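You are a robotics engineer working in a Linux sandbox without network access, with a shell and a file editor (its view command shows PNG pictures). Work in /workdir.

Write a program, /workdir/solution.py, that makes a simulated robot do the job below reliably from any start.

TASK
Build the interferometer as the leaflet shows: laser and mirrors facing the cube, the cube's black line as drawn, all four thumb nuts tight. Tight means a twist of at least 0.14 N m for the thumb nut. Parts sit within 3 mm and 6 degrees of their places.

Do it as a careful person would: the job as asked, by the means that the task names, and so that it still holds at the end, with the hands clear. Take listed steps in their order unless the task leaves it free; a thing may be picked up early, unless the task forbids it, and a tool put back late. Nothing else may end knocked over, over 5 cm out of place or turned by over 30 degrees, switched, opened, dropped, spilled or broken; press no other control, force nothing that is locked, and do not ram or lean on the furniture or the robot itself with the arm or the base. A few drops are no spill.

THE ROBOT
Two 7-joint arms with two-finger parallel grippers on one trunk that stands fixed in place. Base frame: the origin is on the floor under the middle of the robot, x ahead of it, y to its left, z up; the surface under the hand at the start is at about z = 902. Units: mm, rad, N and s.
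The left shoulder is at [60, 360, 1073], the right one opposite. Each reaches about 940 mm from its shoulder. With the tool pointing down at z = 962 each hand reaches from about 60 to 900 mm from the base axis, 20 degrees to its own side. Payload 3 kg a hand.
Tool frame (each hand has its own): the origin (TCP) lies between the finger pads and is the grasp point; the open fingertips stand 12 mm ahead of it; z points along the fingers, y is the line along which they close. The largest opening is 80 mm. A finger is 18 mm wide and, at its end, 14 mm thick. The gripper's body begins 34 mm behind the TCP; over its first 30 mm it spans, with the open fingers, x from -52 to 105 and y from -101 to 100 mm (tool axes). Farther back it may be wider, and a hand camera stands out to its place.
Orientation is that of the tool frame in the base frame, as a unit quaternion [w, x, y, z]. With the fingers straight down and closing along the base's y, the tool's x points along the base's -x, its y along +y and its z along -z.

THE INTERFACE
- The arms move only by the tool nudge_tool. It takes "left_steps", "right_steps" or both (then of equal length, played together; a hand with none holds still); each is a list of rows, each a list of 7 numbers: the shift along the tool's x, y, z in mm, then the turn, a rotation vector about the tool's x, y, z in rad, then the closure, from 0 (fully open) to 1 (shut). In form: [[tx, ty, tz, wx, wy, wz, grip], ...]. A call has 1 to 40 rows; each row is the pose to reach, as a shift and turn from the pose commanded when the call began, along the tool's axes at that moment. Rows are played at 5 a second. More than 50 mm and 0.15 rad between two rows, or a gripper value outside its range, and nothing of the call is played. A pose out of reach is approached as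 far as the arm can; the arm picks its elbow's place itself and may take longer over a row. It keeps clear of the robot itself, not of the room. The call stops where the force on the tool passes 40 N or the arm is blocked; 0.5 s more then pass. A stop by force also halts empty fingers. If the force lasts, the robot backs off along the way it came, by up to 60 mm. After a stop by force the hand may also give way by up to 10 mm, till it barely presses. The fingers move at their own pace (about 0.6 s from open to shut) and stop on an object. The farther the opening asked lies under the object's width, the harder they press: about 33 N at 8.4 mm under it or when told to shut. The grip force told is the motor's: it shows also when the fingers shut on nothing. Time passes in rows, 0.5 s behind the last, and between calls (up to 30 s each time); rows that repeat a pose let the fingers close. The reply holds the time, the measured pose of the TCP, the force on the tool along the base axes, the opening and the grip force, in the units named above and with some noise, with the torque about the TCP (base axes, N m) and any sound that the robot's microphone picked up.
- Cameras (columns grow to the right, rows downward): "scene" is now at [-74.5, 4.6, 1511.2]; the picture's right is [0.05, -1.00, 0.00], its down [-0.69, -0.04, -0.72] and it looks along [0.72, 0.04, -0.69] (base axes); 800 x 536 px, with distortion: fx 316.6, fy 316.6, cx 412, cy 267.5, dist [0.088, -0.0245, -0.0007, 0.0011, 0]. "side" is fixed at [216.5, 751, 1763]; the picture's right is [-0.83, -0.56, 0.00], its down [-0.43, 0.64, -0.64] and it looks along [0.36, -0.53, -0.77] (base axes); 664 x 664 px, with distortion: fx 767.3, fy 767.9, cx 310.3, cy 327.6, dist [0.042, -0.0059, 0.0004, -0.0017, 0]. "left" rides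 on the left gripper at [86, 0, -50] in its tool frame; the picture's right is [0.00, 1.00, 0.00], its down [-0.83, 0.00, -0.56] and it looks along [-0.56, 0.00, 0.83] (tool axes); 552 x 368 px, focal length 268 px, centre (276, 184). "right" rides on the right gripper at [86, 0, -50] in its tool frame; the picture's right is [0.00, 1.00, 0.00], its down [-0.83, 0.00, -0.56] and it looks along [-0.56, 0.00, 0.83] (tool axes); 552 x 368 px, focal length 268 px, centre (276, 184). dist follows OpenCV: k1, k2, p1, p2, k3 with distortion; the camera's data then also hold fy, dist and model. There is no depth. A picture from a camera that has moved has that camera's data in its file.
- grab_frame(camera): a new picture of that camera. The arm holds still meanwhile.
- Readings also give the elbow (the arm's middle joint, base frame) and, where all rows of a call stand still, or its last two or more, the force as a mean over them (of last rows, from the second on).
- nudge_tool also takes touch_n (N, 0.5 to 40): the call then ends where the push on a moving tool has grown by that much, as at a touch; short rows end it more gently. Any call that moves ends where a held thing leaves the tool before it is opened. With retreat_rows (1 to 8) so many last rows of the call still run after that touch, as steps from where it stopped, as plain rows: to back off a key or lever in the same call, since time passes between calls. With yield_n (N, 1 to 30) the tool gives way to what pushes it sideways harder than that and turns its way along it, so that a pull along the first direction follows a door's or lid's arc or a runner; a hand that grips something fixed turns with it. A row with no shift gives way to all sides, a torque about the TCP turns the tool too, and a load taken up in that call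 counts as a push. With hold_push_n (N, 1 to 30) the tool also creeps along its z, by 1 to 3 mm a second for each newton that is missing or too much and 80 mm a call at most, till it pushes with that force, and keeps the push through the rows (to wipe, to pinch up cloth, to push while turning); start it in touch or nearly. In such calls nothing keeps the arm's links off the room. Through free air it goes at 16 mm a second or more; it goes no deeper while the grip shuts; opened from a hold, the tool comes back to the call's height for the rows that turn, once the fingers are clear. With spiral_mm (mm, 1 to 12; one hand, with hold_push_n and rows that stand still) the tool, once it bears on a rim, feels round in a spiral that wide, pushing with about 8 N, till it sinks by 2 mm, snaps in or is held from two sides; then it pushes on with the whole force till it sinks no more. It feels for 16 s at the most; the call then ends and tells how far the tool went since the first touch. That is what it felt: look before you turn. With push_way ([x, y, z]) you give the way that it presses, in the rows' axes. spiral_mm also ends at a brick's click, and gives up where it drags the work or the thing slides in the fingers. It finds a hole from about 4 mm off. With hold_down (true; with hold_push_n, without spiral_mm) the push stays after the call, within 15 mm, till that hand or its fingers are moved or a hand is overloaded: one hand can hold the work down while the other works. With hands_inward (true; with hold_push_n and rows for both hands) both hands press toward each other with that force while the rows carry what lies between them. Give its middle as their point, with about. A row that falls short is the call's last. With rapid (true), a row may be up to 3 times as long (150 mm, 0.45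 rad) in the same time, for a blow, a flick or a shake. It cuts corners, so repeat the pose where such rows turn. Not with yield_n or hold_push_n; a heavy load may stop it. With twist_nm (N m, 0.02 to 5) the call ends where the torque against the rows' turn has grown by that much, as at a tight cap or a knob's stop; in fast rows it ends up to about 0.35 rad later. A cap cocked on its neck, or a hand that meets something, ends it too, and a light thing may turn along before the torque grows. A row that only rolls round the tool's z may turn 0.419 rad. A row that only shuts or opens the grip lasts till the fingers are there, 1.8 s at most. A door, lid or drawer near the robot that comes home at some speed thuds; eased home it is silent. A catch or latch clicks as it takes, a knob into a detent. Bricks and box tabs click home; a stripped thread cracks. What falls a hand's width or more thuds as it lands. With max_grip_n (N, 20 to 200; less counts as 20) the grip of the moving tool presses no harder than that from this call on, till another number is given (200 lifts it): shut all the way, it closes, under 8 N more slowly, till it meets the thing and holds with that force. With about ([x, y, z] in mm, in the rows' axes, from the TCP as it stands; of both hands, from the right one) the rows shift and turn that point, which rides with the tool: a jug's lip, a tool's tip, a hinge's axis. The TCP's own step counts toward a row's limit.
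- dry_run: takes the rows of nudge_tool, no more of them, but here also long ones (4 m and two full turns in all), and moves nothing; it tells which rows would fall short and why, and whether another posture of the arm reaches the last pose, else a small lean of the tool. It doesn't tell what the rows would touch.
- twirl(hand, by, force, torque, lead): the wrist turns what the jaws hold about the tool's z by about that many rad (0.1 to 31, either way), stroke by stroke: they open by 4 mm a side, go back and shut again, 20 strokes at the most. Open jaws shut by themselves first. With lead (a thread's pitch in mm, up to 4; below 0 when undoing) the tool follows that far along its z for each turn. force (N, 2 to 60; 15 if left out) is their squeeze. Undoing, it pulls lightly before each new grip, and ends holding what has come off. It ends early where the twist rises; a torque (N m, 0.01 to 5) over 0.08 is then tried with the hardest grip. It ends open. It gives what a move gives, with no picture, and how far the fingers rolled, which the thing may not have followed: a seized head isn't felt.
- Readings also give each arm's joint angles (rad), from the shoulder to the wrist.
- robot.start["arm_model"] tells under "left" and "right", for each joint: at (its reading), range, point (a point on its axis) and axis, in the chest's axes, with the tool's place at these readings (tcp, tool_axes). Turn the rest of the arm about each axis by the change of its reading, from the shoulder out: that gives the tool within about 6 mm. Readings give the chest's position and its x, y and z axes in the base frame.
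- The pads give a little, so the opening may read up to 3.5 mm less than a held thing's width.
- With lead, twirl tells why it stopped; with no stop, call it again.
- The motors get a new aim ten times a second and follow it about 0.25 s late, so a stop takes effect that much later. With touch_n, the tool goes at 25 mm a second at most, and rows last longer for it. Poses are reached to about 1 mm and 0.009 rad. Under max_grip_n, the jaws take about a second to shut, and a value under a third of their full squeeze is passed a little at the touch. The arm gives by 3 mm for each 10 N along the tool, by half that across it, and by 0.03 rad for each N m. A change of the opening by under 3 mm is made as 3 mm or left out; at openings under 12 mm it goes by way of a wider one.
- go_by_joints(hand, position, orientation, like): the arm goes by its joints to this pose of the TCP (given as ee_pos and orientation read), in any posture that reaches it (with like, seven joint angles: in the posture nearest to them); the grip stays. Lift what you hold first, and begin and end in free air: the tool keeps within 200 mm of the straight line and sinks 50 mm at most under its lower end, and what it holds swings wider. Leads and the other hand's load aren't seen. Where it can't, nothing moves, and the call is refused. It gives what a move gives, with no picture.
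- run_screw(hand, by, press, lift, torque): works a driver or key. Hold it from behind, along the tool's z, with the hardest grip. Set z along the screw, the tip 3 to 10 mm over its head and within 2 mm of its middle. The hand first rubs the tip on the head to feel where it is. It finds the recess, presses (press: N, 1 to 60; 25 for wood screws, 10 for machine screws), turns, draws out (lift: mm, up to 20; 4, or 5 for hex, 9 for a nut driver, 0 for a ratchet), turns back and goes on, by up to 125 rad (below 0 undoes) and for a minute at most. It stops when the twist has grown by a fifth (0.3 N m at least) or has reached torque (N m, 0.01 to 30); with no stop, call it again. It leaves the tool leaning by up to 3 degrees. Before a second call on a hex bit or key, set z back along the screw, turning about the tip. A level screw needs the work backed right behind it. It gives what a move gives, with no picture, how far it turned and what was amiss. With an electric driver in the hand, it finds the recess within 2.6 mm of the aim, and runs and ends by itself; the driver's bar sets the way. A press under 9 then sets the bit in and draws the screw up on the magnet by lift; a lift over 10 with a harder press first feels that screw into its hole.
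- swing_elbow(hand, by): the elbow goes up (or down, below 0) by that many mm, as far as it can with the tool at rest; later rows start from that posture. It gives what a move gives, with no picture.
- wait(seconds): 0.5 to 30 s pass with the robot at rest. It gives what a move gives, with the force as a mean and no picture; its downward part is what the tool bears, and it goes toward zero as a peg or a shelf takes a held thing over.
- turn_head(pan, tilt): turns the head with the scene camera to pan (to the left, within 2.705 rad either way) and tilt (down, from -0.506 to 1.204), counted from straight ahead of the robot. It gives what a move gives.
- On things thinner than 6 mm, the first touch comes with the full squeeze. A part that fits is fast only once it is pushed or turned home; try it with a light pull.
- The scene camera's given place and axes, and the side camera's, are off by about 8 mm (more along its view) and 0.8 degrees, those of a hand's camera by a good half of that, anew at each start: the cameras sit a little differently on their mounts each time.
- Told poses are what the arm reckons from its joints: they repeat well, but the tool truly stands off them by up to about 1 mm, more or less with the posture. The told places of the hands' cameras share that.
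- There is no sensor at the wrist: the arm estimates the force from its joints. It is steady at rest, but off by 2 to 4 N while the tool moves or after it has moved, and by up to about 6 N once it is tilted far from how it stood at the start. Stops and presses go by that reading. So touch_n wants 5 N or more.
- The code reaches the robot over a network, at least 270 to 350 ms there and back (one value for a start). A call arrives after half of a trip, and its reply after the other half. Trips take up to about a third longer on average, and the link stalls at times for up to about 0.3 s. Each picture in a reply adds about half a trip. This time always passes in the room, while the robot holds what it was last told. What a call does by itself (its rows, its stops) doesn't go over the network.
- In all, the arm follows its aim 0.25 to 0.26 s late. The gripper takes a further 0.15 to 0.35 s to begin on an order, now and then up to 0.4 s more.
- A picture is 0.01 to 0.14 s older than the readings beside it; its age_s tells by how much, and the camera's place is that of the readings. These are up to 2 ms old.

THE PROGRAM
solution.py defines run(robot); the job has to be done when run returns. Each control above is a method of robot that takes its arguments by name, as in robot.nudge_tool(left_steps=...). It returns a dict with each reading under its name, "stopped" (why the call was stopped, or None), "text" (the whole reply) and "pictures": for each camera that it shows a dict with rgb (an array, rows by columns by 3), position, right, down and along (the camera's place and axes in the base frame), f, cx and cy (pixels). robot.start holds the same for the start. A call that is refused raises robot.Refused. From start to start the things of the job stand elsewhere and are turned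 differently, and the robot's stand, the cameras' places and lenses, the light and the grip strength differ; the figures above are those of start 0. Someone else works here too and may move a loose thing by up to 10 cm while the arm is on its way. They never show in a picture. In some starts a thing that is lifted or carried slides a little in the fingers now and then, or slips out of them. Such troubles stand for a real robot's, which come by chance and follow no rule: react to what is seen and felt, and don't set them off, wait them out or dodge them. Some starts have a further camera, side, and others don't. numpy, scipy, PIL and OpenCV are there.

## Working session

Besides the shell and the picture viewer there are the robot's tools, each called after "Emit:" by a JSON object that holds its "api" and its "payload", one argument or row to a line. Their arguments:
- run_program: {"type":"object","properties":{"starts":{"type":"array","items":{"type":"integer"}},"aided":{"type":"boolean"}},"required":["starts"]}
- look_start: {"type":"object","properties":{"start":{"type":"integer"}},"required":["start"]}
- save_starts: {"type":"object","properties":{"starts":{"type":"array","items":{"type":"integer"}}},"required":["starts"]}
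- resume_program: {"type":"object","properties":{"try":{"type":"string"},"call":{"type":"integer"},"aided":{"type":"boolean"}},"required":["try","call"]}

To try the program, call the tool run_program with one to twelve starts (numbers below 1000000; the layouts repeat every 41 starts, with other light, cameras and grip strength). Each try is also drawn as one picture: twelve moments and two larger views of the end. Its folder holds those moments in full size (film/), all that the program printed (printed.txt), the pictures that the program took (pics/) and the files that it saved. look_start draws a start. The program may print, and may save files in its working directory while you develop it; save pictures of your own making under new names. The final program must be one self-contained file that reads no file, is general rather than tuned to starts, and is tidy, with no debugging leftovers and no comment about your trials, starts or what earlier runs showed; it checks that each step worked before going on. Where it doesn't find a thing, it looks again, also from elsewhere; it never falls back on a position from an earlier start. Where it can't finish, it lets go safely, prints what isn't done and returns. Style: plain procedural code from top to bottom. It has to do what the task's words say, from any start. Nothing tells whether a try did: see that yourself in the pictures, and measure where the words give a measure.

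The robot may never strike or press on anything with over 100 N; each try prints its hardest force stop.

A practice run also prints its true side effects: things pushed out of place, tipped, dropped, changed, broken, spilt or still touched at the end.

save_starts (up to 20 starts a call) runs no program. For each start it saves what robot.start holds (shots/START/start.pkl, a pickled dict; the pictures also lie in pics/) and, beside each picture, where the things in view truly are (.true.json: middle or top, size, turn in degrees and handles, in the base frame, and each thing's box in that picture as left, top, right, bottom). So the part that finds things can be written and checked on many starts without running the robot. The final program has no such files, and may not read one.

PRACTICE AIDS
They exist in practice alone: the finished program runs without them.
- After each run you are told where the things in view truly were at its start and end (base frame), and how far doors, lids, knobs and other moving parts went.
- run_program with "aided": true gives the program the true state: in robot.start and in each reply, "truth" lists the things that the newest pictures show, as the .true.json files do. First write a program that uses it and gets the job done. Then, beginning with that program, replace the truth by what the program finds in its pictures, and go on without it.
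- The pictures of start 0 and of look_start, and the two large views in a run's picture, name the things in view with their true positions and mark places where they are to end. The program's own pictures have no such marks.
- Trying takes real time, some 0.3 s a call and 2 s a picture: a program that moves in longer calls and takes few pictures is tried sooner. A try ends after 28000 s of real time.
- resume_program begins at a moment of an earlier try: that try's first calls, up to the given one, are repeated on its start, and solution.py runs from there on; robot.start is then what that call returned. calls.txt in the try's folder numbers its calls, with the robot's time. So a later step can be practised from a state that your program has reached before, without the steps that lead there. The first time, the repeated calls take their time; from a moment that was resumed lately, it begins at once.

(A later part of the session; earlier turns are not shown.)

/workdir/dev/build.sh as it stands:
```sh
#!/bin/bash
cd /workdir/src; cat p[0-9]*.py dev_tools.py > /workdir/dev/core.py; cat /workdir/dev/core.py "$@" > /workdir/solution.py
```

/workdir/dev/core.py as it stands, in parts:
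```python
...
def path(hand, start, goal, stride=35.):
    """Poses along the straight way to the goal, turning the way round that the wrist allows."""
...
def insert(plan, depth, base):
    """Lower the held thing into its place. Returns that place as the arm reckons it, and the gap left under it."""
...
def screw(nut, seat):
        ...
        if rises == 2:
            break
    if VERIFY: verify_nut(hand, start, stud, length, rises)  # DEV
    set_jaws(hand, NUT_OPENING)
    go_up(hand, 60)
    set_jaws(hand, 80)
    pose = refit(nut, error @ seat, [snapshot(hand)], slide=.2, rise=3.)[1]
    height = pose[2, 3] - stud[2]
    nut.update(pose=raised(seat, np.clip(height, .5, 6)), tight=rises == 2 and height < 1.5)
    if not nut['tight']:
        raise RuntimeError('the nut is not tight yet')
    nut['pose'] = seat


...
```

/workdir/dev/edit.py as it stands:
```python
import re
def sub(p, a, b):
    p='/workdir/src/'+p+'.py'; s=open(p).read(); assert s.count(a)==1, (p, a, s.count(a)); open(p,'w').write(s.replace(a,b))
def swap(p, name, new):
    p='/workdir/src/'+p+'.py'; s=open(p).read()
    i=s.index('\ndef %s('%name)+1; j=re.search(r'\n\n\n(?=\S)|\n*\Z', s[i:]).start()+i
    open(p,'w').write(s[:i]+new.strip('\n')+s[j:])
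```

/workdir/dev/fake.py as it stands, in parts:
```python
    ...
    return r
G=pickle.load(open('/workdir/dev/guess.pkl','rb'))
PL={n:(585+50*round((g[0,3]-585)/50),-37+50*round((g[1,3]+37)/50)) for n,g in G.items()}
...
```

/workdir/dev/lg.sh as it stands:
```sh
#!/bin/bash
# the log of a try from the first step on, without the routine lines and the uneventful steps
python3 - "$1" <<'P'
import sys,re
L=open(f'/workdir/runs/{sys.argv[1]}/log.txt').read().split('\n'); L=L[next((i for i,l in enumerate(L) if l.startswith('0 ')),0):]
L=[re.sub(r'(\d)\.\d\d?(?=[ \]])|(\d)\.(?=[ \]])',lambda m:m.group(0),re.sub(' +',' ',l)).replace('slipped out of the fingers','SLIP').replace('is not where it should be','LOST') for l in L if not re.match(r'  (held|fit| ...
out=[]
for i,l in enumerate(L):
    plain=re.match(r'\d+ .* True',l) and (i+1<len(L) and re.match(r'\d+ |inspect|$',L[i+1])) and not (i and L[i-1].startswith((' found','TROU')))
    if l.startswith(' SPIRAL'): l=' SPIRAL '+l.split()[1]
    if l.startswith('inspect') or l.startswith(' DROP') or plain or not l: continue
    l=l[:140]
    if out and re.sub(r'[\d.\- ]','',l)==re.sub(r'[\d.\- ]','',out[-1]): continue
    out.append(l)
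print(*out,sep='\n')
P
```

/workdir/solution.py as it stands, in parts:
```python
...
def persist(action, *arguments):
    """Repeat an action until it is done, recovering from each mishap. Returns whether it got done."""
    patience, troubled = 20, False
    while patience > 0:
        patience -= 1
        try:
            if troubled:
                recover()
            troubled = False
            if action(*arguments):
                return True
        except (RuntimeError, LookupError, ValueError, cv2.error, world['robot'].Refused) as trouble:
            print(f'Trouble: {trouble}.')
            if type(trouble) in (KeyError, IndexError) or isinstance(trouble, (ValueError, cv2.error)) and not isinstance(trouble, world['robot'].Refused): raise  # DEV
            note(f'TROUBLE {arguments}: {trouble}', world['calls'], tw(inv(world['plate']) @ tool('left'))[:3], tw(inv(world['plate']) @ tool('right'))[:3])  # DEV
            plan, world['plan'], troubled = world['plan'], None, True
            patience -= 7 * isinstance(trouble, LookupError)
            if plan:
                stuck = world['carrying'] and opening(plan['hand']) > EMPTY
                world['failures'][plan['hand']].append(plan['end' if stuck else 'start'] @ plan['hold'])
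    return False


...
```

Emit:
{"api": "run_program", "payload": {
  "starts": [18,2,41,48,55,56,57,58],
  "aided": true
}}

```text
start 18: the program ran to its end; ended at 2729 s after 979 calls; force stops 0; side effects: none; picture: runs/033_start18/film.png
truly, at the start (base frame, mm): cell mount middle [732.0, -406.0, 924.0], turned 70.0 degrees; cell mount middle [471.0, -213.0, 922.0], turned 167.0 degrees; mirror cell middle [810.0, -337.0, 933.0], turned -90.0 degrees; mirror cell middle [810.0, -392.0, 933.0], turned -90.0 degrees; lens cell middle [810.0, -282.0, 933.0], turned -90.0 degrees; lens holder middle [625.0, 501.0, 922.0], turned 56.0 degrees; prism table middle [517.0, 346.0, 916.0], turned 133.0 degrees; splitter cube middle [727.0, 239.0, 915.0], turned -149.0 degrees; viewing screen middle [469.0, 124.0, 934.0], turned 153.0 degrees; laser riser middle [654.0, 321.0, 917.0], turned -88.0 degrees; laser head middle [950.0, 319.0, 914.0], turned 152.0 degrees; clamp bridge middle [857.0, 270.0, 920.0], turned -115.0 degrees; thumb nut middle [636.0, -249.0, 912.0], turned 48.0 degrees; thumb nut middle [718.0, -256.0, 912.0], turned 132.0 degrees; thumb nut middle [609.0, -412.0, 912.0], turned 71.0 degrees; thumb nut middle [660.0, -367.0, 912.0], turned -84.0 degrees
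truly, at the end (base frame, mm): cell mount middle [788.0, -37.0, 934.0], turned 0.0 degrees; cell mount middle [685.0, -140.0, 934.0], turned -90.0 degrees; mirror cell middle [685.0, -112.0, 959.0], turned -90.0 degrees; mirror cell middle [760.0, -37.0, 959.0], turned 0.0 degrees; lens cell middle [686.0, 28.0, 959.0], turned -90.0 degrees; lens holder middle [686.0, 28.0, 934.0], turned -90.0 degrees; prism table middle [686.0, -37.0, 928.0], turned 90.0 degrees; splitter cube middle [686.0, -38.0, 952.0], turned -90.0 degrees; viewing screen middle [612.0, -37.0, 946.0], turned 90.0 degrees; laser riser middle [685.0, 110.0, 927.0], turned -90.0 degrees; laser head middle [685.0, 105.0, 952.0], turned -90.0 degrees; clamp bridge middle [685.0, 111.0, 956.0], turned 90.0 degrees; thumb nut middle [812.0, -37.0, 932.0], turned -32.0 degrees; thumb nut middle [708.0, 110.0, 985.0], turned 105.0 degrees; thumb nut middle [685.0, -164.0, 932.0], turned 63.0 degrees; thumb nut middle [661.0, 110.0, 985.0], turned -104.0 degrees
Trouble: the cell mount is not where it should be.
Trouble: the viewing screen is not where it should be.
The interferometer is built.

start 2: the program ran to its end; ended at 2892 s after 979 calls; force stops 0; side effects: none; picture: runs/033_start2/film.png
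truly, at the start (base frame, mm): cell mount middle [704.0, -484.0, 924.0], turned 162.0 degrees; cell mount middle [405.0, -184.0, 922.0], turned 94.0 degrees; mirror cell middle [710.0, -337.0, 933.0], turned -90.0 degrees; mirror cell middle [710.0, -392.0, 933.0], turned -90.0 degrees; lens cell middle [710.0, -282.0, 933.0], turned -90.0 degrees; lens holder middle [435.0, 78.0, 922.0], turned 45.0 degrees; prism table middle [423.0, -63.0, 916.0], turned 64.0 degrees; splitter cube middle [601.0, 224.0, 915.0], turned -136.0 degrees; viewing screen middle [512.0, 279.0, 936.0], turned 84.0 degrees; laser riser middle [379.0, 276.0, 915.0], turned -163.0 degrees; laser head middle [844.0, 359.0, 914.0], turned -42.0 degrees; clamp bridge middle [636.0, 288.0, 920.0], turned -40.0 degrees; thumb nut middle [804.0, -416.0, 910.0], turned -78.0 degrees; thumb nut middle [593.0, -239.0, 912.0], turned -98.0 degrees; thumb nut middle [511.0, -319.0, 912.0], turned -31.0 degrees; thumb nut middle [467.0, -184.0, 911.0], turned -13.0 degrees
truly, at the end (base frame, mm): cell mount middle [585.0, -141.0, 934.0], turned -90.0 degrees; cell mount middle [688.0, -37.0, 934.0], turned 0.0 degrees; mirror cell middle [586.0, -112.0, 959.0], turned -90.0 degrees; mirror cell middle [659.0, -37.0, 959.0], turned 0.0 degrees; lens cell middle [586.0, 29.0, 959.0], turned -91.0 degrees; lens holder middle [586.0, 28.0, 934.0], turned 89.0 degrees; prism table middle [585.0, -37.0, 928.0], turned 90.0 degrees; splitter cube middle [585.0, -37.0, 952.0], turned -90.0 degrees; viewing screen middle [512.0, -37.0, 946.0], turned 90.0 degrees; laser riser middle [585.0, 110.0, 927.0], turned 90.0 degrees; laser head middle [585.0, 105.0, 952.0], turned -90.0 degrees; clamp bridge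 middle [585.0, 109.0, 956.0], turned -90.0 degrees; thumb nut middle [608.0, 110.0, 985.0], turned -43.0 degrees; thumb nut middle [585.0, -164.0, 932.0], turned -101.0 degrees; thumb nut middle [712.0, -37.0, 932.0], turned -75.0 degrees; thumb nut middle [561.0, 110.0, 985.0], turned -104.0 degrees
Trouble: no thumb nut can be taken.
Trouble: the thumb nut slipped out of the fingers.
Trouble: the lens holder is not where it should be.
Trouble: the lens holder slipped out of the fingers.
The interferometer is built.

start 41: the program ran to its end; ended at 3453 s after 1167 calls; force stops 0; side effects: none; picture: runs/033_start41/film.png
truly, at the start (base frame, mm): cell mount middle [403.0, -149.0, 922.0], turned -177.0 degrees; cell mount middle [541.0, -442.0, 924.0], turned -156.0 degrees; mirror cell middle [705.0, -363.0, 933.0], turned -89.0 degrees; mirror cell middle [706.0, -418.0, 933.0], turned -89.0 degrees; lens cell middle [704.0, -308.0, 933.0], turned -89.0 degrees; lens holder middle [372.0, 424.0, 922.0], turned -154.0 degrees; prism table middle [380.0, 207.0, 916.0], turned -71.0 degrees; splitter cube middle [409.0, 90.0, 913.0], turned -69.0 degrees; viewing screen middle [626.0, 445.0, 936.0], turned 63.0 degrees; laser riser middle [748.0, 455.0, 917.0], turned 99.0 degrees; laser head middle [640.0, 316.0, 916.0], turned 67.0 degrees; clamp bridge middle [549.0, 235.0, 920.0], turned 154.0 degrees; thumb nut middle [363.0, -213.0, 910.0], turned 71.0 degrees; thumb nut middle [543.0, -258.0, 912.0], turned -81.0 degrees; thumb nut middle [663.0, -215.0, 912.0], turned -99.0 degrees; thumb nut middle [369.0, -322.0, 910.0], turned 7.0 degrees
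truly, at the end (base frame, mm): cell mount middle [585.0, -140.0, 934.0], turned -90.0 degrees; cell mount middle [689.0, -37.0, 934.0], turned 0.0 degrees; mirror cell middle [585.0, -112.0, 959.0], turned -90.0 degrees; mirror cell middle [660.0, -37.0, 959.0], turned 0.0 degrees; lens cell middle [584.0, 28.0, 959.0], turned -91.0 degrees; lens holder middle [585.0, 28.0, 934.0], turned 89.0 degrees; prism table middle [585.0, -38.0, 928.0], turned 90.0 degrees; splitter cube middle [585.0, -38.0, 952.0], turned 90.0 degrees; viewing screen middle [512.0, -37.0, 946.0], turned 90.0 degrees; laser riser middle [586.0, 110.0, 927.0], turned 90.0 degrees; laser head middle [585.0, 106.0, 952.0], turned -91.0 degrees; clamp bridge middle [586.0, 110.0, 956.0], turned 90.0 degrees; thumb nut middle [609.0, 110.0, 985.0], turned 63.0 degrees; thumb nut middle [712.0, -37.0, 932.0], turned -127.0 degrees; thumb nut middle [585.0, -164.0, 932.0], turned -148.0 degrees; thumb nut middle [562.0, 110.0, 985.0], turned 82.0 degrees
Trouble: the prism table is not where it should be.
Trouble: the prism table slipped out of the fingers.
Trouble: the splitter cube slipped out of the fingers.
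Trouble: the splitter cube is not where it should be.
Trouble: the splitter cube slipped out of the fingers.
Trouble: the splitter cube slipped out of the fingers.
Trouble: the splitter cube slipped out of the fingers.
Trouble: the laser riser slipped out of the fingers.
Trouble: the laser head slipped out of the fingers.
The interferometer is built.

start 48: the program ran to its end; ended at 2895 s after 1026 calls; force stops 0; side effects: none; picture: runs/033_start48/film.png
truly, at the start (base frame, mm): cell mount middle [513.0, -329.0, 922.0], turned -124.0 degrees; cell mount middle [521.0, -59.0, 922.0], turned -174.0 degrees; mirror cell middle [795.0, -266.0, 933.0], turned -87.0 degrees; mirror cell middle [798.0, -321.0, 933.0], turned -87.0 degrees; lens cell middle [793.0, -211.0, 933.0], turned -87.0 degrees; lens holder middle [693.0, 297.0, 924.0], turned -76.0 degrees; prism table middle [795.0, 327.0, 918.0], turned -4.0 degrees; splitter cube middle [539.0, 201.0, 913.0], turned 51.0 degrees; viewing screen middle [467.0, 369.0, 934.0], turned 83.0 degrees; laser riser middle [905.0, 421.0, 915.0], turned 160.0 degrees; laser head middle [922.0, 505.0, 914.0], turned 154.0 degrees; clamp bridge middle [625.0, 376.0, 920.0], turned 18.0 degrees; thumb nut middle [719.0, -264.0, 912.0], turned 103.0 degrees; thumb nut middle [601.0, -356.0, 912.0], turned -78.0 degrees; thumb nut middle [689.0, -447.0, 910.0], turned -19.0 degrees; thumb nut middle [677.0, -388.0, 912.0], turned -98.0 degrees
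truly, at the end (base frame, mm): cell mount middle [685.0, -91.0, 934.0], turned -91.0 degrees; cell mount middle [788.0, 13.0, 934.0], turned 0.0 degrees; mirror cell middle [760.0, 13.0, 959.0], turned 0.0 degrees; mirror cell middle [685.0, -62.0, 959.0], turned -90.0 degrees; lens cell middle [686.0, 78.0, 959.0], turned -90.0 degrees; lens holder middle [686.0, 78.0, 934.0], turned -90.0 degrees; prism table middle [685.0, 12.0, 928.0], turned 90.0 degrees; splitter cube middle [685.0, 12.0, 952.0], turned 90.0 degrees; viewing screen middle [612.0, 12.0, 946.0], turned 90.0 degrees; laser riser middle [685.0, 160.0, 927.0], turned 90.0 degrees; laser head middle [685.0, 156.0, 952.0], turned -91.0 degrees; clamp bridge middle [685.0, 160.0, 956.0], turned -91.0 degrees; thumb nut middle [662.0, 160.0, 985.0], turned 59.0 degrees; thumb nut middle [709.0, 160.0, 985.0], turned -148.0 degrees; thumb nut middle [685.0, -114.0, 932.0], turned -38.0 degrees; thumb nut middle [812.0, 13.0, 932.0], turned 177.0 degrees
Trouble: the cell mount slipped out of the fingers.
Trouble: the cell mount slipped out of the fingers.
Trouble: the laser head slipped out of the fingers.
The interferometer is built.

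start 55: the program ran to its end; ended at 2894 s after 1000 calls; force stops 0; side effects: none; picture: runs/033_start55/film.png
truly, at the start (base frame, mm): cell mount middle [636.0, -353.0, 924.0], turned 174.0 degrees; cell mount middle [494.0, -412.0, 922.0], turned 138.0 degrees; mirror cell middle [808.0, -366.0, 933.0], turned -89.0 degrees; mirror cell middle [809.0, -421.0, 933.0], turned -89.0 degrees; lens cell middle [806.0, -311.0, 933.0], turned -89.0 degrees; lens holder middle [512.0, -181.0, 922.0], turned -52.0 degrees; prism table middle [435.0, 136.0, 916.0], turned -42.0 degrees; splitter cube middle [557.0, 396.0, 914.0], turned 165.0 degrees; viewing screen middle [612.0, 190.0, 936.0], turned 51.0 degrees; laser riser middle [715.0, 276.0, 917.0], turned -66.0 degrees; laser head middle [745.0, 429.0, 914.0], turned -89.0 degrees; clamp bridge middle [814.0, 249.0, 920.0], turned 71.0 degrees; thumb nut middle [706.0, -301.0, 912.0], turned 112.0 degrees; thumb nut middle [722.0, -488.0, 912.0], turned 98.0 degrees; thumb nut middle [919.0, -308.0, 910.0], turned -163.0 degrees; thumb nut middle [689.0, -440.0, 912.0], turned -18.0 degrees
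truly, at the end (base frame, mm): cell mount middle [789.0, -87.0, 934.0], turned 0.0 degrees; cell mount middle [685.0, -191.0, 934.0], turned -90.0 degrees; mirror cell middle [685.0, -162.0, 959.0], turned -91.0 degrees; mirror cell middle [761.0, -87.0, 959.0], turned 1.0 degrees; lens cell middle [684.0, -22.0, 959.0], turned -90.0 degrees; lens holder middle [685.0, -22.0, 934.0], turned 90.0 degrees; prism table middle [685.0, -88.0, 928.0], turned -90.0 degrees; splitter cube middle [685.0, -88.0, 952.0], turned 90.0 degrees; viewing screen middle [612.0, -88.0, 946.0], turned 90.0 degrees; laser riser middle [685.0, 60.0, 927.0], turned -90.0 degrees; laser head middle [685.0, 56.0, 952.0], turned -90.0 degrees; clamp bridge middle [686.0, 60.0, 956.0], turned 90.0 degrees; thumb nut middle [812.0, -87.0, 932.0], turned 76.0 degrees; thumb nut middle [662.0, 60.0, 985.0], turned -163.0 degrees; thumb nut middle [709.0, 60.0, 985.0], turned 88.0 degrees; thumb nut middle [685.0, -214.0, 932.0], turned -18.0 degrees
Trouble: the mirror cell slipped out of the fingers.
Trouble: the mirror cell slipped out of the fingers.
Trouble: the thumb nut slipped out of the fingers.
The interferometer is built.

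start 56: the program ran to its end; ended at 2588 s after 920 calls; force stops 0; side effects: none; picture: runs/033_start56/film.png
truly, at the start (base frame, mm): cell mount middle [883.0, -341.0, 922.0], turned 61.0 degrees; cell mount middle [548.0, -352.0, 924.0], turned 61.0 degrees; mirror cell middle [661.0, -333.0, 933.0], turned -91.0 degrees; mirror cell middle [659.0, -388.0, 933.0], turned -91.0 degrees; lens cell middle [662.0, -278.0, 933.0], turned -91.0 degrees; lens holder middle [435.0, -48.0, 922.0], turned 170.0 degrees; prism table middle [362.0, 207.0, 916.0], turned -128.0 degrees; splitter cube middle [640.0, 492.0, 913.0], turned 130.0 degrees; viewing screen middle [510.0, 216.0, 936.0], turned -168.0 degrees; laser riser middle [670.0, 309.0, 917.0], turned -63.0 degrees; laser head middle [627.0, 189.0, 916.0], turned -150.0 degrees; clamp bridge middle [576.0, 293.0, 920.0], turned -92.0 degrees; thumb nut middle [449.0, 73.0, 910.0], turned -64.0 degrees; thumb nut middle [375.0, -78.0, 910.0], turned 56.0 degrees; thumb nut middle [341.0, -224.0, 910.0], turned 152.0 degrees; thumb nut middle [795.0, -265.0, 910.0], turned 145.0 degrees
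truly, at the end (base frame, mm): cell mount middle [585.0, -140.0, 934.0], turned -91.0 degrees; cell mount middle [688.0, -37.0, 934.0], turned 0.0 degrees; mirror cell middle [586.0, -111.0, 959.0], turned -91.0 degrees; mirror cell middle [660.0, -37.0, 959.0], turned 0.0 degrees; lens cell middle [586.0, 27.0, 959.0], turned -90.0 degrees; lens holder middle [586.0, 28.0, 934.0], turned 90.0 degrees; prism table middle [585.0, -37.0, 928.0], turned 90.0 degrees; splitter cube middle [586.0, -37.0, 952.0], turned 90.0 degrees; viewing screen middle [512.0, -37.0, 946.0], turned 90.0 degrees; laser riser middle [585.0, 110.0, 927.0], turned -90.0 degrees; laser head middle [585.0, 106.0, 952.0], turned -90.0 degrees; clamp bridge middle [585.0, 110.0, 956.0], turned -90.0 degrees; thumb nut middle [585.0, -164.0, 932.0], turned -166.0 degrees; thumb nut middle [712.0, -37.0, 932.0], turned -1.0 degrees; thumb nut middle [609.0, 110.0, 985.0], turned 177.0 degrees; thumb nut middle [562.0, 110.0, 985.0], turned 124.0 degrees
The interferometer is built.

start 57: the program ran to its end; ended at 2646 s after 938 calls; force stops 0; side effects: none; picture: runs/033_start57/film.png
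truly, at the start (base frame, mm): cell mount middle [425.0, -236.0, 922.0], turned -100.0 degrees; cell mount middle [593.0, -407.0, 924.0], turned 55.0 degrees; mirror cell middle [774.0, -386.0, 933.0], turned -82.0 degrees; mirror cell middle [782.0, -440.0, 933.0], turned -82.0 degrees; lens cell middle [766.0, -332.0, 933.0], turned -82.0 degrees; lens holder middle [940.0, 394.0, 922.0], turned 40.0 degrees; prism table middle [913.0, 299.0, 916.0], turned 19.0 degrees; splitter cube middle [606.0, 160.0, 915.0], turned 12.0 degrees; viewing screen middle [669.0, 318.0, 936.0], turned 48.0 degrees; laser riser middle [816.0, 278.0, 917.0], turned -105.0 degrees; laser head middle [691.0, 221.0, 916.0], turned -77.0 degrees; clamp bridge middle [501.0, 250.0, 918.0], turned -18.0 degrees; thumb nut middle [605.0, -282.0, 912.0], turned 145.0 degrees; thumb nut middle [502.0, -143.0, 910.0], turned 65.0 degrees; thumb nut middle [490.0, -225.0, 910.0], turned 117.0 degrees; thumb nut middle [441.0, -462.0, 910.0], turned 64.0 degrees
truly, at the end (base frame, mm): cell mount middle [684.0, -190.0, 934.0], turned -90.0 degrees; cell mount middle [788.0, -87.0, 934.0], turned 0.0 degrees; mirror cell middle [684.0, -162.0, 959.0], turned -90.0 degrees; mirror cell middle [760.0, -88.0, 959.0], turned 0.0 degrees; lens cell middle [686.0, -22.0, 959.0], turned -90.0 degrees; lens holder middle [686.0, -22.0, 934.0], turned 90.0 degrees; prism table middle [685.0, -87.0, 928.0], turned 90.0 degrees; splitter cube middle [684.0, -87.0, 952.0], turned -90.0 degrees; viewing screen middle [612.0, -87.0, 946.0], turned 90.0 degrees; laser riser middle [685.0, 60.0, 927.0], turned 90.0 degrees; laser head middle [684.0, 56.0, 952.0], turned -89.0 degrees; clamp bridge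 middle [685.0, 61.0, 956.0], turned -90.0 degrees; thumb nut middle [685.0, -214.0, 932.0], turned 122.0 degrees; thumb nut middle [812.0, -87.0, 932.0], turned -15.0 degrees; thumb nut middle [709.0, 60.0, 985.0], turned 49.0 degrees; thumb nut middle [662.0, 60.0, 985.0], turned 65.0 degrees
The interferometer is built.

start 58: the program ran to its end; ended at 2799 s after 996 calls; force stops 0; side effects: none; picture: runs/033_start58/film.png
truly, at the start (base frame, mm): cell mount middle [417.0, -45.0, 922.0], turned 5.0 degrees; cell mount middle [391.0, -295.0, 922.0], turned 84.0 degrees; mirror cell middle [639.0, -251.0, 933.0], turned -104.0 degrees; mirror cell middle [626.0, -304.0, 933.0], turned -104.0 degrees; lens cell middle [653.0, -198.0, 933.0], turned -104.0 degrees; lens holder middle [393.0, 128.0, 922.0], turned -86.0 degrees; prism table middle [454.0, 402.0, 918.0], turned -99.0 degrees; splitter cube middle [612.0, 324.0, 915.0], turned 178.0 degrees; viewing screen middle [574.0, 551.0, 936.0], turned -120.0 degrees; laser riser middle [757.0, 429.0, 917.0], turned -136.0 degrees; laser head middle [555.0, 413.0, 916.0], turned 41.0 degrees; clamp bridge middle [474.0, 475.0, 920.0], turned 26.0 degrees; thumb nut middle [419.0, 174.0, 910.0], turned -178.0 degrees; thumb nut middle [666.0, -99.0, 910.0], turned -8.0 degrees; thumb nut middle [800.0, -350.0, 910.0], turned -147.0 degrees; thumb nut middle [509.0, -203.0, 912.0], turned -86.0 degrees
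truly, at the end (base frame, mm): cell mount middle [688.0, 63.0, 934.0], turned 0.0 degrees; cell mount middle [585.0, -41.0, 934.0], turned -90.0 degrees; mirror cell middle [585.0, -12.0, 959.0], turned -90.0 degrees; mirror cell middle [660.0, 62.0, 959.0], turned 0.0 degrees; lens cell middle [585.0, 128.0, 959.0], turned -90.0 degrees; lens holder middle [585.0, 128.0, 934.0], turned -90.0 degrees; prism table middle [585.0, 63.0, 928.0], turned 90.0 degrees; splitter cube middle [585.0, 62.0, 952.0], turned -90.0 degrees; viewing screen middle [512.0, 63.0, 946.0], turned 90.0 degrees; laser riser middle [586.0, 210.0, 927.0], turned 90.0 degrees; laser head middle [586.0, 206.0, 952.0], turned -90.0 degrees; clamp bridge middle [586.0, 210.0, 956.0], turned -90.0 degrees; thumb nut middle [712.0, 63.0, 932.0], turned -124.0 degrees; thumb nut middle [561.0, 210.0, 985.0], turned -2.0 degrees; thumb nut middle [608.0, 210.0, 985.0], turned -176.0 degrees; thumb nut middle [585.0, -64.0, 932.0], turned -101.0 degrees
Trouble: the laser riser slipped out of the fingers.
The interferometer is built.
```

```bash
cd /workdir; for s in 18 2 41 48 55 56 57 58; do echo == $s; grep -E "VERIFY|twirl" runs/033_start$s/log.txt | sed -e 's/twirl the.*rose to the torque.*/R/' -e 's/twirl None.*/n/' | cut -c1-170 | tr '\n' ' ' | sed 's/\] /]\n/g'; done
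```

```text
== 18
  R   n   n   n   R VERIFY 2 1.1 11.47 23.9 [-31.0, -31.0, -31.0, -32.0, -32.0, -32.0, -32.0, -32.0, -32.0]
  R   R VERIFY 2 1.7 0.04 24.3 [66.0, 66.0, 65.0, 65.0, 65.0, 64.0, 64.0, 64.0, 63.0]
  R   R VERIFY 2 2.4 0.14 24.2 [109.0, 108.0, 108.0, 107.0, 107.0, 106.0, 106.0, 105.0, 105.0]
  R   R VERIFY 2 2.3 0.09 24.5 [-100.0, -101.0, -101.0, -102.0, -102.0, -103.0, -103.0, -104.0, -104.0]
== 2
  R   R VERIFY 2 1.6 0.11 23.0 [-73.0, -73.0, -73.0, -74.0, -74.0, -74.0, -75.0, -75.0, -75.0]
  R   R VERIFY 2 1.7 0.06 22.5 [-99.0, -99.0, -100.0, -100.0, -100.0, -101.0, -101.0, -101.0, -101.0]
  R   R VERIFY 2 2.4 0.05 22.7 [-39.0, -39.0, -40.0, -40.0, -41.0, -41.0, -42.0, -42.0, -43.0]
  R   R VERIFY 2 2.2 0.08 23.2 [-101.0, -102.0, -102.0, -103.0, -103.0, -103.0, -104.0, -104.0, -104.0]
== 41
  R   R VERIFY 2 1.7 0.09 21.7 [-126.0, -126.0, -126.0, -126.0, -126.0, -127.0, -127.0, -127.0, -128.0]
  n   n   R   R VERIFY 2 1.7 0.07 22.2 [-146.0, -146.0, -146.0, -147.0, -147.0, -147.0, -147.0, -148.0, -148.0]
  R   R VERIFY 2 2.4 0.07 22.2 [66.0, 66.0, 65.0, 65.0, 64.0, 64.0, 64.0, 63.0, 63.0]
  R   n   R VERIFY 2 2.2 0.11 22.0 [85.0, 84.0, 84.0, 83.0, 83.0, 83.0, 82.0, 82.0, 82.0]
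== 48
  R   R VERIFY 2 0.9 17.07 36.2 [180.0, 180.0, 179.0, 179.0, 179.0, 178.0, 178.0, 178.0, 177.0]
  R   R VERIFY 2 1.7 0.04 35.9 [-34.0, -35.0, -35.0, -36.0, -36.0, -37.0, -37.0, -38.0, -38.0]
  R   R VERIFY 2 2.4 0.19 35.8 [-142.0, -143.0, -144.0, -144.0, -145.0, -146.0, -146.0, -147.0, -148.0]
  R   R VERIFY 2 2.3 0.11 35.9 [63.0, 63.0, 62.0, 62.0, 61.0, 60.0, 60.0, 59.0, 59.0]
== 55
  R   R VERIFY 2 1.3 5.72 29.5 [79.0, 79.0, 78.0, 78.0, 77.0, 77.0, 76.0, 76.0, 76.0]
  R   R VERIFY 2 1.7 0.11 28.8 [-14.0, -15.0, -15.0, -16.0, -16.0, -17.0, -17.0, -17.0, -18.0]
  R   R VERIFY 2 2.4 0.05 28.8 [93.0, 92.0, 92.0, 91.0, 90.0, 90.0, 89.0, 89.0, 88.0]
  R   R VERIFY 2 2.3 0.08 29.1 [-158.0, -159.0, -160.0, -160.0, -161.0, -162.0, -162.0, -163.0, -163.0]
== 56
  n   n   R   R VERIFY 2 1.7 0.13 41.9 [3.0, 2.0, 2.0, 1.0, 1.0, 0.0, 0.0, -1.0, -1.0]
  R   R VERIFY 2 1.7 0.07 42.2 [-162.0, -163.0, -163.0, -164.0, -164.0, -165.0, -165.0, -166.0, -166.0]
  R   R VERIFY 2 2.4 0.05 41.7 [-178.0, -178.0, -179.0, -180.0, 180.0, 179.0, 178.0, 178.0, 177.0]
  R   R VERIFY 2 2.2 0.05 42.2 [129.0, 128.0, 127.0, 127.0, 126.0, 125.0, 125.0, 124.0, 124.0]
== 57
  R   R VERIFY 2 1.3 5.7 24.7 [-13.0, -13.0, -14.0, -14.0, -14.0, -14.0, -15.0, -15.0, -15.0]
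  R   R VERIFY 2 1.7 0.1 24.7 [125.0, 125.0, 124.0, 124.0, 124.0, 123.0, 123.0, 122.0, 122.0]
  R   R VERIFY 2 2.4 0.13 24.7 [52.0, 52.0, 51.0, 51.0, 51.0, 50.0, 50.0, 49.0, 49.0]
  R   R VERIFY 2 2.3 0.04 24.9 [68.0, 67.0, 67.0, 67.0, 66.0, 66.0, 66.0, 65.0, 65.0]
== 58
  R   R VERIFY 2 1.7 0.22 24.8 [-122.0, -122.0, -123.0, -123.0, -123.0, -124.0, -124.0, -124.0, -124.0]
  R   R VERIFY 2 1.7 0.06 24.7 [-99.0, -99.0, -100.0, -100.0, -100.0, -101.0, -101.0, -101.0, -101.0]
  R   n   R VERIFY 2 2.4 0.18 25.0 [-173.0, -174.0, -174.0, -174.0, -175.0, -175.0, -176.0, -176.0, -176.0]
  R   R VERIFY 2 2.3 0.08 25.0 [1.0, 1.0, 0.0, 0.0, 0.0, -1.0, -1.0, -2.0, -2.0]
```

```bash
cd /workdir && cat > /tmp/e.py <<'P'
import sys; sys.path.insert(0,'/workdir/dev')
from edit import *
sub('p8', "tight=rises == 2 and height < 1.5)", "tight=rises > 0 and height < 1.5)")
P
python3 /tmp/e.py; for s in 2 18 41; do echo == $s; dev/lg.sh 033_start$s | grep -v -E "VERIFY|twirl"; done
```

```text
== 2
2 thumb nut right True 0.6 22.0 [-3. 0. 18.] tilts [2. 0.] 
3 thumb nut right True 0.58 22.0 [-3. 0. 18.] tilts [1. 0.] 
4 mirror cell right True 0.4 9.0 [ 0. 0. 43.] tilts [1. 0.] 
 SPIRAL 23.59
11 thumb nut right True 0.59 22.0 [-3. 0. 18.] tilts [2. 0.] 
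 SPIRAL 15.44
TROUBLE (12,): no thumb nut can be taken 668 [-78.1 463.5 322.9] [ 23.7 148. 144.3]
 found thumb nut 0.77 [-120.8 -156.3 -1.7 -28.4 101.4 91.7]
12 thumb nut right False 1.88 33.03 [-10.24 -0.47 10.91] tilts [6. 6.] 0.42
TROUBLE (12,): the thumb nut SLIP 685 [-78.2 463.4 323. ] [-157.8 -95.3 32.9]
 found thumb nut 0.81 [-127. -146. -1.3 6.3 95.6 64.1]
12 thumb nut right False 3.2 22.0 [-5.23 0. 8.2 ] tilts [7. 7.] 
12 thumb nut left False 2.65 22.0 [ 6. 0. 12.1] tilts [0. 0.] 
12 thumb nut right True 2.36 22.0 [-7.29 0. 21.12] tilts [47. 45.] 
13 lens holder right True 0.36 48.0 [-0. 0. 18.67] tilts [0. 0.] 
TROUBLE (13,): the lens holder LOST 851 [-78.7 464.8 320.8] [-149.9 115.5 84.7]
 found lens holder 0.83 [-123.9 59.8 -13.2 -0.5 0.3 92.3]
13 lens holder right True 0.34 48.0 [ 0.3 0. 32.33] tilts [1. 0.] 
TROUBLE (13,): the lens holder SLIP 872 [-78.2 465. 319.8] [-36.3 64.1 72.6]
 at seat 0.07 False [-1.9 64.7 5.1 -0.1 -0. 89.1]
 found lens holder 0.91 [-68.3 67.1 -0.7 0. 0.1 91.7]
13 lens holder left True 0.66 48.0 [ 0.39 0. 39.14] tilts [7. 7.] 
== 18
1 cell mount right True 0.71 48.0 [-28.75 0. 22.75] tilts [0. 0.] 
TROUBLE (1,): the cell mount LOST 73 [-177.9 464.4 319.5] [-185.5 -181.4 84.8]
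 found cell mount 0.86 [-221.7 -228.1 -12.3 -0.5 0.5 158.4]
1 cell mount right True 0.71 48.0 [-28.75 0. 22.75] tilts [0. 0.] 
2 thumb nut right True 1.2 22.0 [ 3.78 0. 21.9 ] tilts [15. 15.] 
3 thumb nut right True 0.57 22.0 [-3. 0. 18.] tilts [1. 0.] 
9 laser head left False 2.23 28.0 [21.5 0. 28.6] tilts [31. 30.] 
10 clamp bridge left True 1.12 18.0 [ 0. 29. 27.4] tilts [2. 0.] 
 SLID 77 0.95 [ 4.1 -0. -2.1 -0.1 -2.2 0.1]
 SPIRAL 21.11
11 thumb nut right True 1.14 22.0 [-0.78 0. 21.9 ] tilts [16. 15.] 
12 thumb nut right True 0.77 22.0 [-3. 0. 18.] tilts [1. 0.] 
 SPIRAL 15.81
15 viewing screen left True 0.4 4.0 [-0. 0. 39.75] tilts [1. 0.] 
TROUBLE (15,): the viewing screen LOST 934 [-214.8 162. 87.6] [-180.8 -389.2 321.1]
 found viewing screen 0.71 [-215.6 161.8 -11.3 -0.1 -0.1 152.9]
15 viewing screen right True 0.41 4.0 [-0. 0. 39.75] tilts [0. 0.] 
== 41
2 thumb nut right True 0.6 22.0 [-3. 0. 18.] tilts [1. 0.] 
3 thumb nut right True 0.59 22.0 [-3. 0. 18.] tilts [1. 0.] 
5 mirror cell right True 0.43 9.0 [ 0. 0. 43.] tilts [1. 0.] 
 SPIRAL 23.75
6 prism table left True 2.13 33.0 [ 0. -26.83 18.38] tilts [37. 38.] 
TROUBLE (6,): the prism table LOST 433 [-180.7 250.5 34.3] [ -75.8 -390.4 321. ]
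 found prism table 0.75 [-196.1 294.5 -11. 0.3 -0.1 113.8]
6 prism table left True 2.13 33.0 [ 0. -26.83 18.38] tilts [38. 38.] 
TROUBLE (6,): the prism table SLIP 455 [-26.9 -0.8 75. ] [ -75.7 -390.4 321. ]
 at seat 0.68 False [-8.5 0.7 5.6 10.9 11.2 91.4]
7 splitter cube left True 0.43 25.4 [-0. 0. 21.05] tilts [1. 0.] 
TROUBLE (7,): the splitter cube SLIP 504 [-108.1 75.6 56.3] [ -75.9 -390.7 320.5]
 found splitter cube 0.8 [-141.8 44. 1.1 -124.2 -7.2 -124. ]
7 splitter cube left False 2.11 25.4 [-3. 0. 12.7] tilts [0. 0.] 
TROUBLE (7,): the splitter cube LOST 545 [-200.1 226.9 66.1] [ -76.2 -390.8 320.6]
 found splitter cube 0.77 [-187.4 215.8 0.2 -67.2 -66.7 68.1]
7 splitter cube left False 2.07 25.4 [ 0. 3. 12.7] tilts [3. 0.] 
TROUBLE (7,): the splitter cube SLIP 563 [-199. 56.6 31.1] [ -76. -390.9 320.4]
 found splitter cube 0.79 [-199. 87.1 0.7 68.3 -66. -67.8]
7 splitter cube right False 1.73 25.4 [ 0. 12.2 20.65] tilts [58. 30.] 
TROUBLE (7,): the splitter cube SLIP 590 [-83.4 464.5 319.4] [-220.1 86.9 38.5]
 found splitter cube 0.86 [-204. 85.9 0.6 69.7 -62.5 -65.9]
7 splitter cube left False 1.74 25.4 [ 0. 12.2 20.65] tilts [57. 30.] 
TROUBLE (7,): the splitter cube SLIP 616 [-224.4 84.7 39.3] [ -77.1 -390.6 320.6]
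 found splitter cube 0.82 [-207.8 85.6 0.4 -65.1 -69.8 74. ]
7 splitter cube right False 1.93 25.4 [ 0. -5.04 14.2 ] tilts [27. 60.] -0.22 
7 splitter cube left True 0.42 25.4 [-0. 0. 21.05] tilts [0. 0.] 
 SLID 90 0.81 [-0.3 -0.1 0.2 -0. -0.1 -0. ]
8 laser riser left True 0.83 59.0 [34. 0. 16.] tilts [2. 0.] 
TROUBLE (8,): the laser riser SLIP 688 [109.7 343.1 67.3] [ -75.4 -391.5 321.6]
 found laser riser 0.71 [122.2 394.2 -12. -0.5 -0.1 96.1]
8 laser riser left True 1.05 59.0 [-34. 0. 21.5] tilts [0. 0.] 
9 laser head left True 0.87 28.0 [-20.39 0. 22.97] tilts [7. 7.] 
TROUBLE (9,): the laser head SLIP 735 [ 72.4 170.8 75.7] [ -75. -391.2 321.5]
 found laser head 0.84 [ 79.8 167.3 -1.3 -0.2 1.4 -40.2]
9 laser head left True 1.15 28.0 [26.17 0. 22.9 ] tilts [16. 15.] 
11 thumb nut right True 0.71 22.0 [-3. 0. 18.] tilts [1. 0.] 
12 thumb nut right True 0.94 22.0 [ 3.39 0. 21.97] tilts [7. 7.] 
```

```bash
cd /workdir && cat src/p6.py
```

```text
# Planning how to take a part and where to put it

OPEN_TO_TAKE, OPEN_TO_LEAVE = 14, 8
LEANS = (0., -.22, .22, -.45, .45, -.7, .7)
SQUARE = (0., 0.)
HANDY_PLACES = [(-200, 25, 0), (-100, 300, 0), (-100, -250, 0), (-150, 170, 0), (-150, -120, 0)]
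PAD = grid(np.linspace(-8, 8, 9), [1], np.linspace(-5, 11, 9)).reshape(-1, 3)


def pad_places(model, axis, box, reach):
    """Places for the pads' middle: all over a grip, and where the fingertips just clear the ground on any side."""
    ranges = []
    for k, (low, high) in enumerate(box):
        count = 0 if k == axis else int(np.ceil((high - low - 4) / 20))
        values = list((low + high) / 2 + np.arange(-count, count + 1) * (high - low - 4) / max(2 * count, 1))
        for value in (model['corners'][:, k].min() + reach[k], model['corners'][:, k].max() - reach[k]):
            values += [value] * bool(k != axis and low - 8 < value < high + 8)
        ranges.append(values)
    return grid(*ranges).reshape(-1, 3)


def holds(model, skew=SQUARE):
    """The ways to hold a part: tool poses in its frame, the widths gripped, and how insecure each way is.

    A skew is a turn of the hand about its x and z, out of square with the part's faces.
    """
    if ('holds', skew) not in model:
        found = []
        for (axis, box), side, angle in itertools.product(model['grips'], (1, -1), np.radians(np.arange(0, 360, 7.5))):
            box, across = np.reshape(box, (3, 2)), side * EYE[axis]
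            along = turn(angle * across) @ -EYE[axis - 1]
            rotation = np.c_[np.cross(across, along), across, along] @ turn([skew[0], 0, skew[1]])
            thickness = (box[axis, 1] - box[axis, 0]) / np.cos(norm(skew))
            width = thickness + 20 * np.tan(norm(skew))
            hand = hand_points(width + 2) @ rotation.T
            pads = [PAD * [1, way * (thickness / 2 - 2), 1] @ rotation.T for way in (1, -1)]
            reach = 2.6 + abs(rotation) @ [9.5, (width + 44) / 2, 9]
            for centre in pad_places(model, axis, box, reach) if width < 75 else []:
                origin = centre - 3 * rotation[:, 2]
                contact = min(inside(model, pad + origin).mean() for pad in pads)
                if contact <= .1:
                    continue
                near = hand[norm(hand + origin - model['middle'], axis=1) < model['radius'] + 1]
                if not inside(model, near + origin, .5).any():
                    lever = norm(np.cross(across, model.get('meets', centre_of_mass(model)) - centre))
                    found.append((frame(rotation, origin), width, .06 / contact + .3 * (1 - contact) + .008 * lever))
        tools, widths, insecure = [np.array([row[k] for row in found]) for k in range(3)]
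        model['holds', skew] = tools.reshape(-1, 4, 4), widths, insecure
    return model['holds', skew]


def tipped(model, pose, tools, lean):
    """Tool poses that hold a resting part tipped over the edge of its foot, and whether it falls back from there."""
    corners, centre = carry(pose, model['corners']), carry(pose, centre_of_mass(model))
    feet = corners[corners[:, 2] < corners[:, 2].min() + 1]
    way = np.sign(lean) * unit(np.cross(tools[:, :3, 1], UP))
    pivot = feet[(way @ feet.T).argmax(1)]
    tips = np.tile(frame(), (len(tools), 1, 1))
    tips[:, :3, :3] = Rotation.from_rotvec(abs(lean) * np.cross(UP, way)).as_matrix()
    tips[:, :3, 3] = pivot - dot(tips[:, :3, :3], pivot[:, None])[..., 0]
    tips[:, 2, 3] = corners[:, 2].min() - (tips[:, 2, :3] @ corners.T).min(1)
    return tips @ tools, np.arctan2(dot(pivot - centre, way)[:, 0], centre[2] - pivot[:, 2]) > abs(lean) + .1


def hold_costs(hand, model, pose, maps, slack, tilt_cost, lean=0., skew=SQUARE):
    """For each hold, what it costs with the part at this pose, and which of the part's look-alike poses suits it best.

    With a lean, hand and part are tipped by that angle about the line along which the fingers close.
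    """
    tools, widths, _ = holds(model, skew)
    alike = np.array([pose @ upright(0, 0, 0, 2 * np.pi * k / model['turns']) for k in range(model['turns'])])
    costs = np.full((len(alike), len(tools)), np.inf)
    from_above = alike[:, 2, :3] @ tools[:, :3, 2].T < -np.cos(1.35 + abs(lean))
    closing_level = abs(alike[:, 2, :3] @ tools[:, :3, 1].T) < .42
    i, k = np.nonzero(from_above & closing_level)
    poses = alike[i] @ tools[k]
    if lean and len(poses):
        poses, falls_back = tipped(model, pose, poses, lean)
        i, k, poses = [values[falls_back & (poses[:, 2, 2] < -np.cos(1.35))] for values in (i, k, poses)]
    roll, room = posture(hand, poses)
    room = np.minimum(room, posture(hand, raised(poses, 80))[1]) * leaves_room(hand, poses) * clears_studs(poses)
    margin = np.zeros(len(poses))
    for width in set(widths[k]):
        chosen = (room > 0) & (widths[k] == width)
        margin[chosen] = clearance(maps, poses[chosen], hand_points(min(width + slack, 80)))
    cost = tilt_cost * np.arccos(np.clip(-poses[:, 2, 2], -1, 1)) + 1 / np.maximum(margin, 1)
    cost += .3 * np.maximum(1 - room / 25, 0) + .03 * abs(roll) + 2 * abs(lean)
    for failed in world['failures'][hand]:
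        cost += .4 * (norm((poses - failed)[:, :3] * [100, 100, 100, 1], axis=(1, 2)) < 50)
    costs[i, k] = np.where(margin > 0, cost, np.inf)
    return costs.min(0), alike, costs.argmin(0)


def steadiness(model, rest):
    """The angle by which a resting part can be tipped before it falls over."""
    corners = (model['corners'] - centre_of_mass(model)) @ rest.T
    feet = corners[corners[:, 2] < corners[:, 2].min() + 1]
    return np.arctan2((feet @ circle(2, (0, 0), 1, 0, 16)[0].T).max(0).min(), -corners[:, 2].min())


def free_spots(model, maps, near):
    """A few places of flat ground off the plate with room round them, near a point and where both hands reach."""
    local = grid(np.arange(-320, 180, 15), np.arange(-420, 480, 15), [0]).reshape(-1, 3)
    local[:, 2] = ground_level(local[:, 0], local[:, 1])
    ring = np.vstack([circle(2, (0, 0), share * model['radius'] + 4, 0, 16)[0] for share in (.3, .6, .9)])
    around = local[:, None] + ring
    flat = (ground_level(around[..., 0], around[..., 1]) == local[:, 2:]).all(1) & (local[:, 2] < 0)
    spots = carry(world['plate'], local[flat])
    poses = [frame(EYE, spot) for spot in spots]
    free = clearance(maps, poses, 1.4 * ring + 5 * UP) >= MARGINS[-1]
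    crowding = sum(clearance(maps, poses, circle(2, (0, 0), radius, 16, 40)[0]) < MARGINS[-1]
                   for radius in (60, 85, 110))
    chosen = []
    for wish in [near, *carry(world['plate'], HANDY_PLACES)]:
        cost = np.where(free, norm(spots - wish, axis=1) + 45 * crowding, np.inf)
        if free.any():
            chosen.append(spots[cost.argmin()])
            free &= norm(spots - chosen[-1], axis=1) > 70
    return chosen


def stages(thing, maps, any_way_up):
    """Poses in which a thing can be set down on the way."""
    model, found = thing['model'], []
    spots = free_spots(model, maps, carry(thing['pose'], model['middle']))
    for rest in rests(model) if any_way_up else [EYE]:
        yaws = np.arange(0, 2 * np.pi / (model['turns'] if abs(rest[2, 2]) > .99 else 1), np.pi / 4)
        if steadiness(model, rest) > .2 and rest[2, 2] > thing['pose'][2, 2] - .5:
            found += [resting(model, turn([0, 0, yaw]) @ rest, spot) for spot in spots for yaw in yaws]
    return found


def plan_move(thing, target, leans=LEANS[:1], skew=SQUARE):
    """Plan to bring a thing to its target, or else the first of several moves that get it there.

    With no target, any free place some way off will do.
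    """
    model, maps = thing['model'], height_maps(thing)
    tools, widths, insecure = holds(model, skew)
    taking = {hand: hold_costs(hand, model, thing['pose'], maps, OPEN_TO_TAKE, .5, skew=skew) for hand in HANDS}
    ends = [(hand, None, 0., hold_costs(hand, model, target, maps, OPEN_TO_LEAVE, 1.5))
            for hand in HANDS if target is not None]
    direct = min([(taking[hand][0] + leaving[0] + insecure).min() for hand, _, _, leaving in ends], default=np.inf)
    ideal = min([(leaving[0] + insecure).min() for *_, leaving in ends], default=0)
    places = []
    if direct > ideal + 1.1 and min(taking[hand][0].min(initial=np.inf) for hand in HANDS) < np.inf:
        places = stages(thing, maps, len(leans) > 1 or target is None)
    for (n, pose), hand, lean in itertools.product(enumerate(places), HANDS, leans):
        ends.append((hand, n, lean, hold_costs(hand, model, pose, maps, OPEN_TO_TAKE, .5, lean, skew)))
    to_go = {None: 0.}
    for n, pose in enumerate(places):
        to_go[n] = abs(norm((pose - thing['pose'])[:2, 3]) - 220) / 150 - pose[2, 2] if target is None else np.inf
    for _ in range(4):
        onward = dict.fromkeys(HANDS, np.inf)
        for hand, n, _, leaving in ends:
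            onward[hand] = np.minimum(onward[hand], leaving[0] + to_go[n])
        for hand, n, lean, again in ends:
            if n is not None and not lean:
                to_go[n] = min(to_go[n], (again[0] + insecure + onward[hand]).min())
    best = dict(cost=np.inf)
    for hand, n, lean, leaving in ends:
        cost = taking[hand][0] + insecure + leaving[0] + to_go[n]
        k = cost.argmin()
        if cost[k] < best['cost']:
            start, end = [alike[choice[k]] for _, alike, choice in (taking[hand], leaving)]
            best = dict(cost=cost[k], hand=hand, thing=thing, hold=tools[k], width=widths[k], start=start, end=end,
                        lean=lean, skew=norm(skew), final=n is None)
    return best


def taking_cost(thing, skews, without=()):
    """The cost of the best way to take a thing, were some other things not there."""
    maps = height_maps(thing, *without)
    return min(hold_costs(hand, thing['model'], thing['pose'], maps, OPEN_TO_TAKE, .5, skew=skew)[0].min(initial=99)
               for hand in HANDS for skew in skews)


def distance_between(thing, other):
    return norm((thing['pose'] - other['pose'])[:2, 3])


def plans_for(loose, kind, target):
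    """Batches of plans that help to get a part of this kind to the target, the plainest first."""
    wanted = [thing for thing in loose if thing['kind'] == kind]
    for thing in loose:
        if within(PLATE_AREA, *carry(inv(world['plate']) @ thing['pose'], thing['model']['middle'])[:2]):
            for leans in (LEANS[:1], LEANS[:3]) if thing['kind'] == kind else ():
                yield [plan_move(thing, target, leans)]
            yield [plan_move(thing, None)]
    yield [plan_move(thing, target) for thing in wanted if thing['pose'][2, 2] > .9]
    for leans in (LEANS[:3], LEANS):
        yield [plan_move(thing, target, leans) for thing in wanted]
    for size in (0., .12, .22, .32, .42):
        skews = sorted({tuple(skew) for skew in circle(2, (0, 0), size, 0, 8)[0][:, :2]})
        yield [plan_move(thing, None, skew=skew) for thing in wanted for skew in skews if size]
        for thing in wanted:
            near = [other for other in loose if 0 < distance_between(thing, other) < 190]
            if near and taking_cost(thing, skews, near) < taking_cost(thing, skews) - .3:
                near.sort(key=lambda other: taking_cost(thing, skews, [other]) + distance_between(thing, other) / 100)
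                for other in near:
                    yield [plan_move(other, None)]


def plan_step(kind, target):
    """The next move towards having a part of this kind at the target.

    What has fallen on the plate is dealt with first. If need be, a part in the way is moved, or the part is first
    brought into the open with a skew hold.
    """
    loose = [thing for thing in world['things'] if thing['step'] is None and thing['pose'] is not None]
    for plans in plans_for(loose, kind, target):
        if min([plan['cost'] for plan in plans], default=np.inf) < np.inf:
            return min(plans, key=lambda plan: plan['cost'])
    for thing in loose:
        if thing['kind'] == kind:
            forget(thing, thing['pose'][:3, 3])
    raise LookupError(f'no {kind} can be taken')


def plan_set_down(plan):
    """Change a plan so that the thing that is held goes to a free spot."""
    hand, thing, model = plan['hand'], plan['thing'], plan['thing']['model']
    maps, points, options = height_maps(thing), hand_points(plan['width'] + OPEN_TO_LEAVE), []
    for spot, yaw in itertools.product(free_spots(model, maps, tool(hand)[:3, 3]), np.arange(12) * np.pi / 6):
        for pose in (plan['end'], plan['start']):
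            end = resting(model, turn([0, 0, yaw]) @ pose[:3, :3], spot)
            goal = end @ inv(thing['held'])
            if posture(hand, raised(goal, 80))[1] > 0 and clearance(maps, goal, points)[0]:
                cost = norm(goal - tool(hand)) + 300 * (1 - end[2, 2]) + 30 * abs(posture(hand, goal)[0])
                options.append((cost, end))
    end = min(options, key=lambda option: option[0])[1] if options else plan['start']
    return dict(plan, final=False, lean=0., end=end)
```

```bash
cd /workdir && cat > /tmp/e.py <<'P'
import sys; sys.path.insert(0,'/workdir/dev')
from edit import *
sub('p8', "patience, troubled = 20, False", "patience, troubled = 30, False")
P
python3 /tmp/e.py; dev/build.sh; tail -3 solution.py
```

```text
    for k in range(8):
        stroke(hand, start, stud, length); out.append(truth())
    note('VERIFY', rises, length, np.degrees(np.arccos(-start[2, 2])), grip, out)
```

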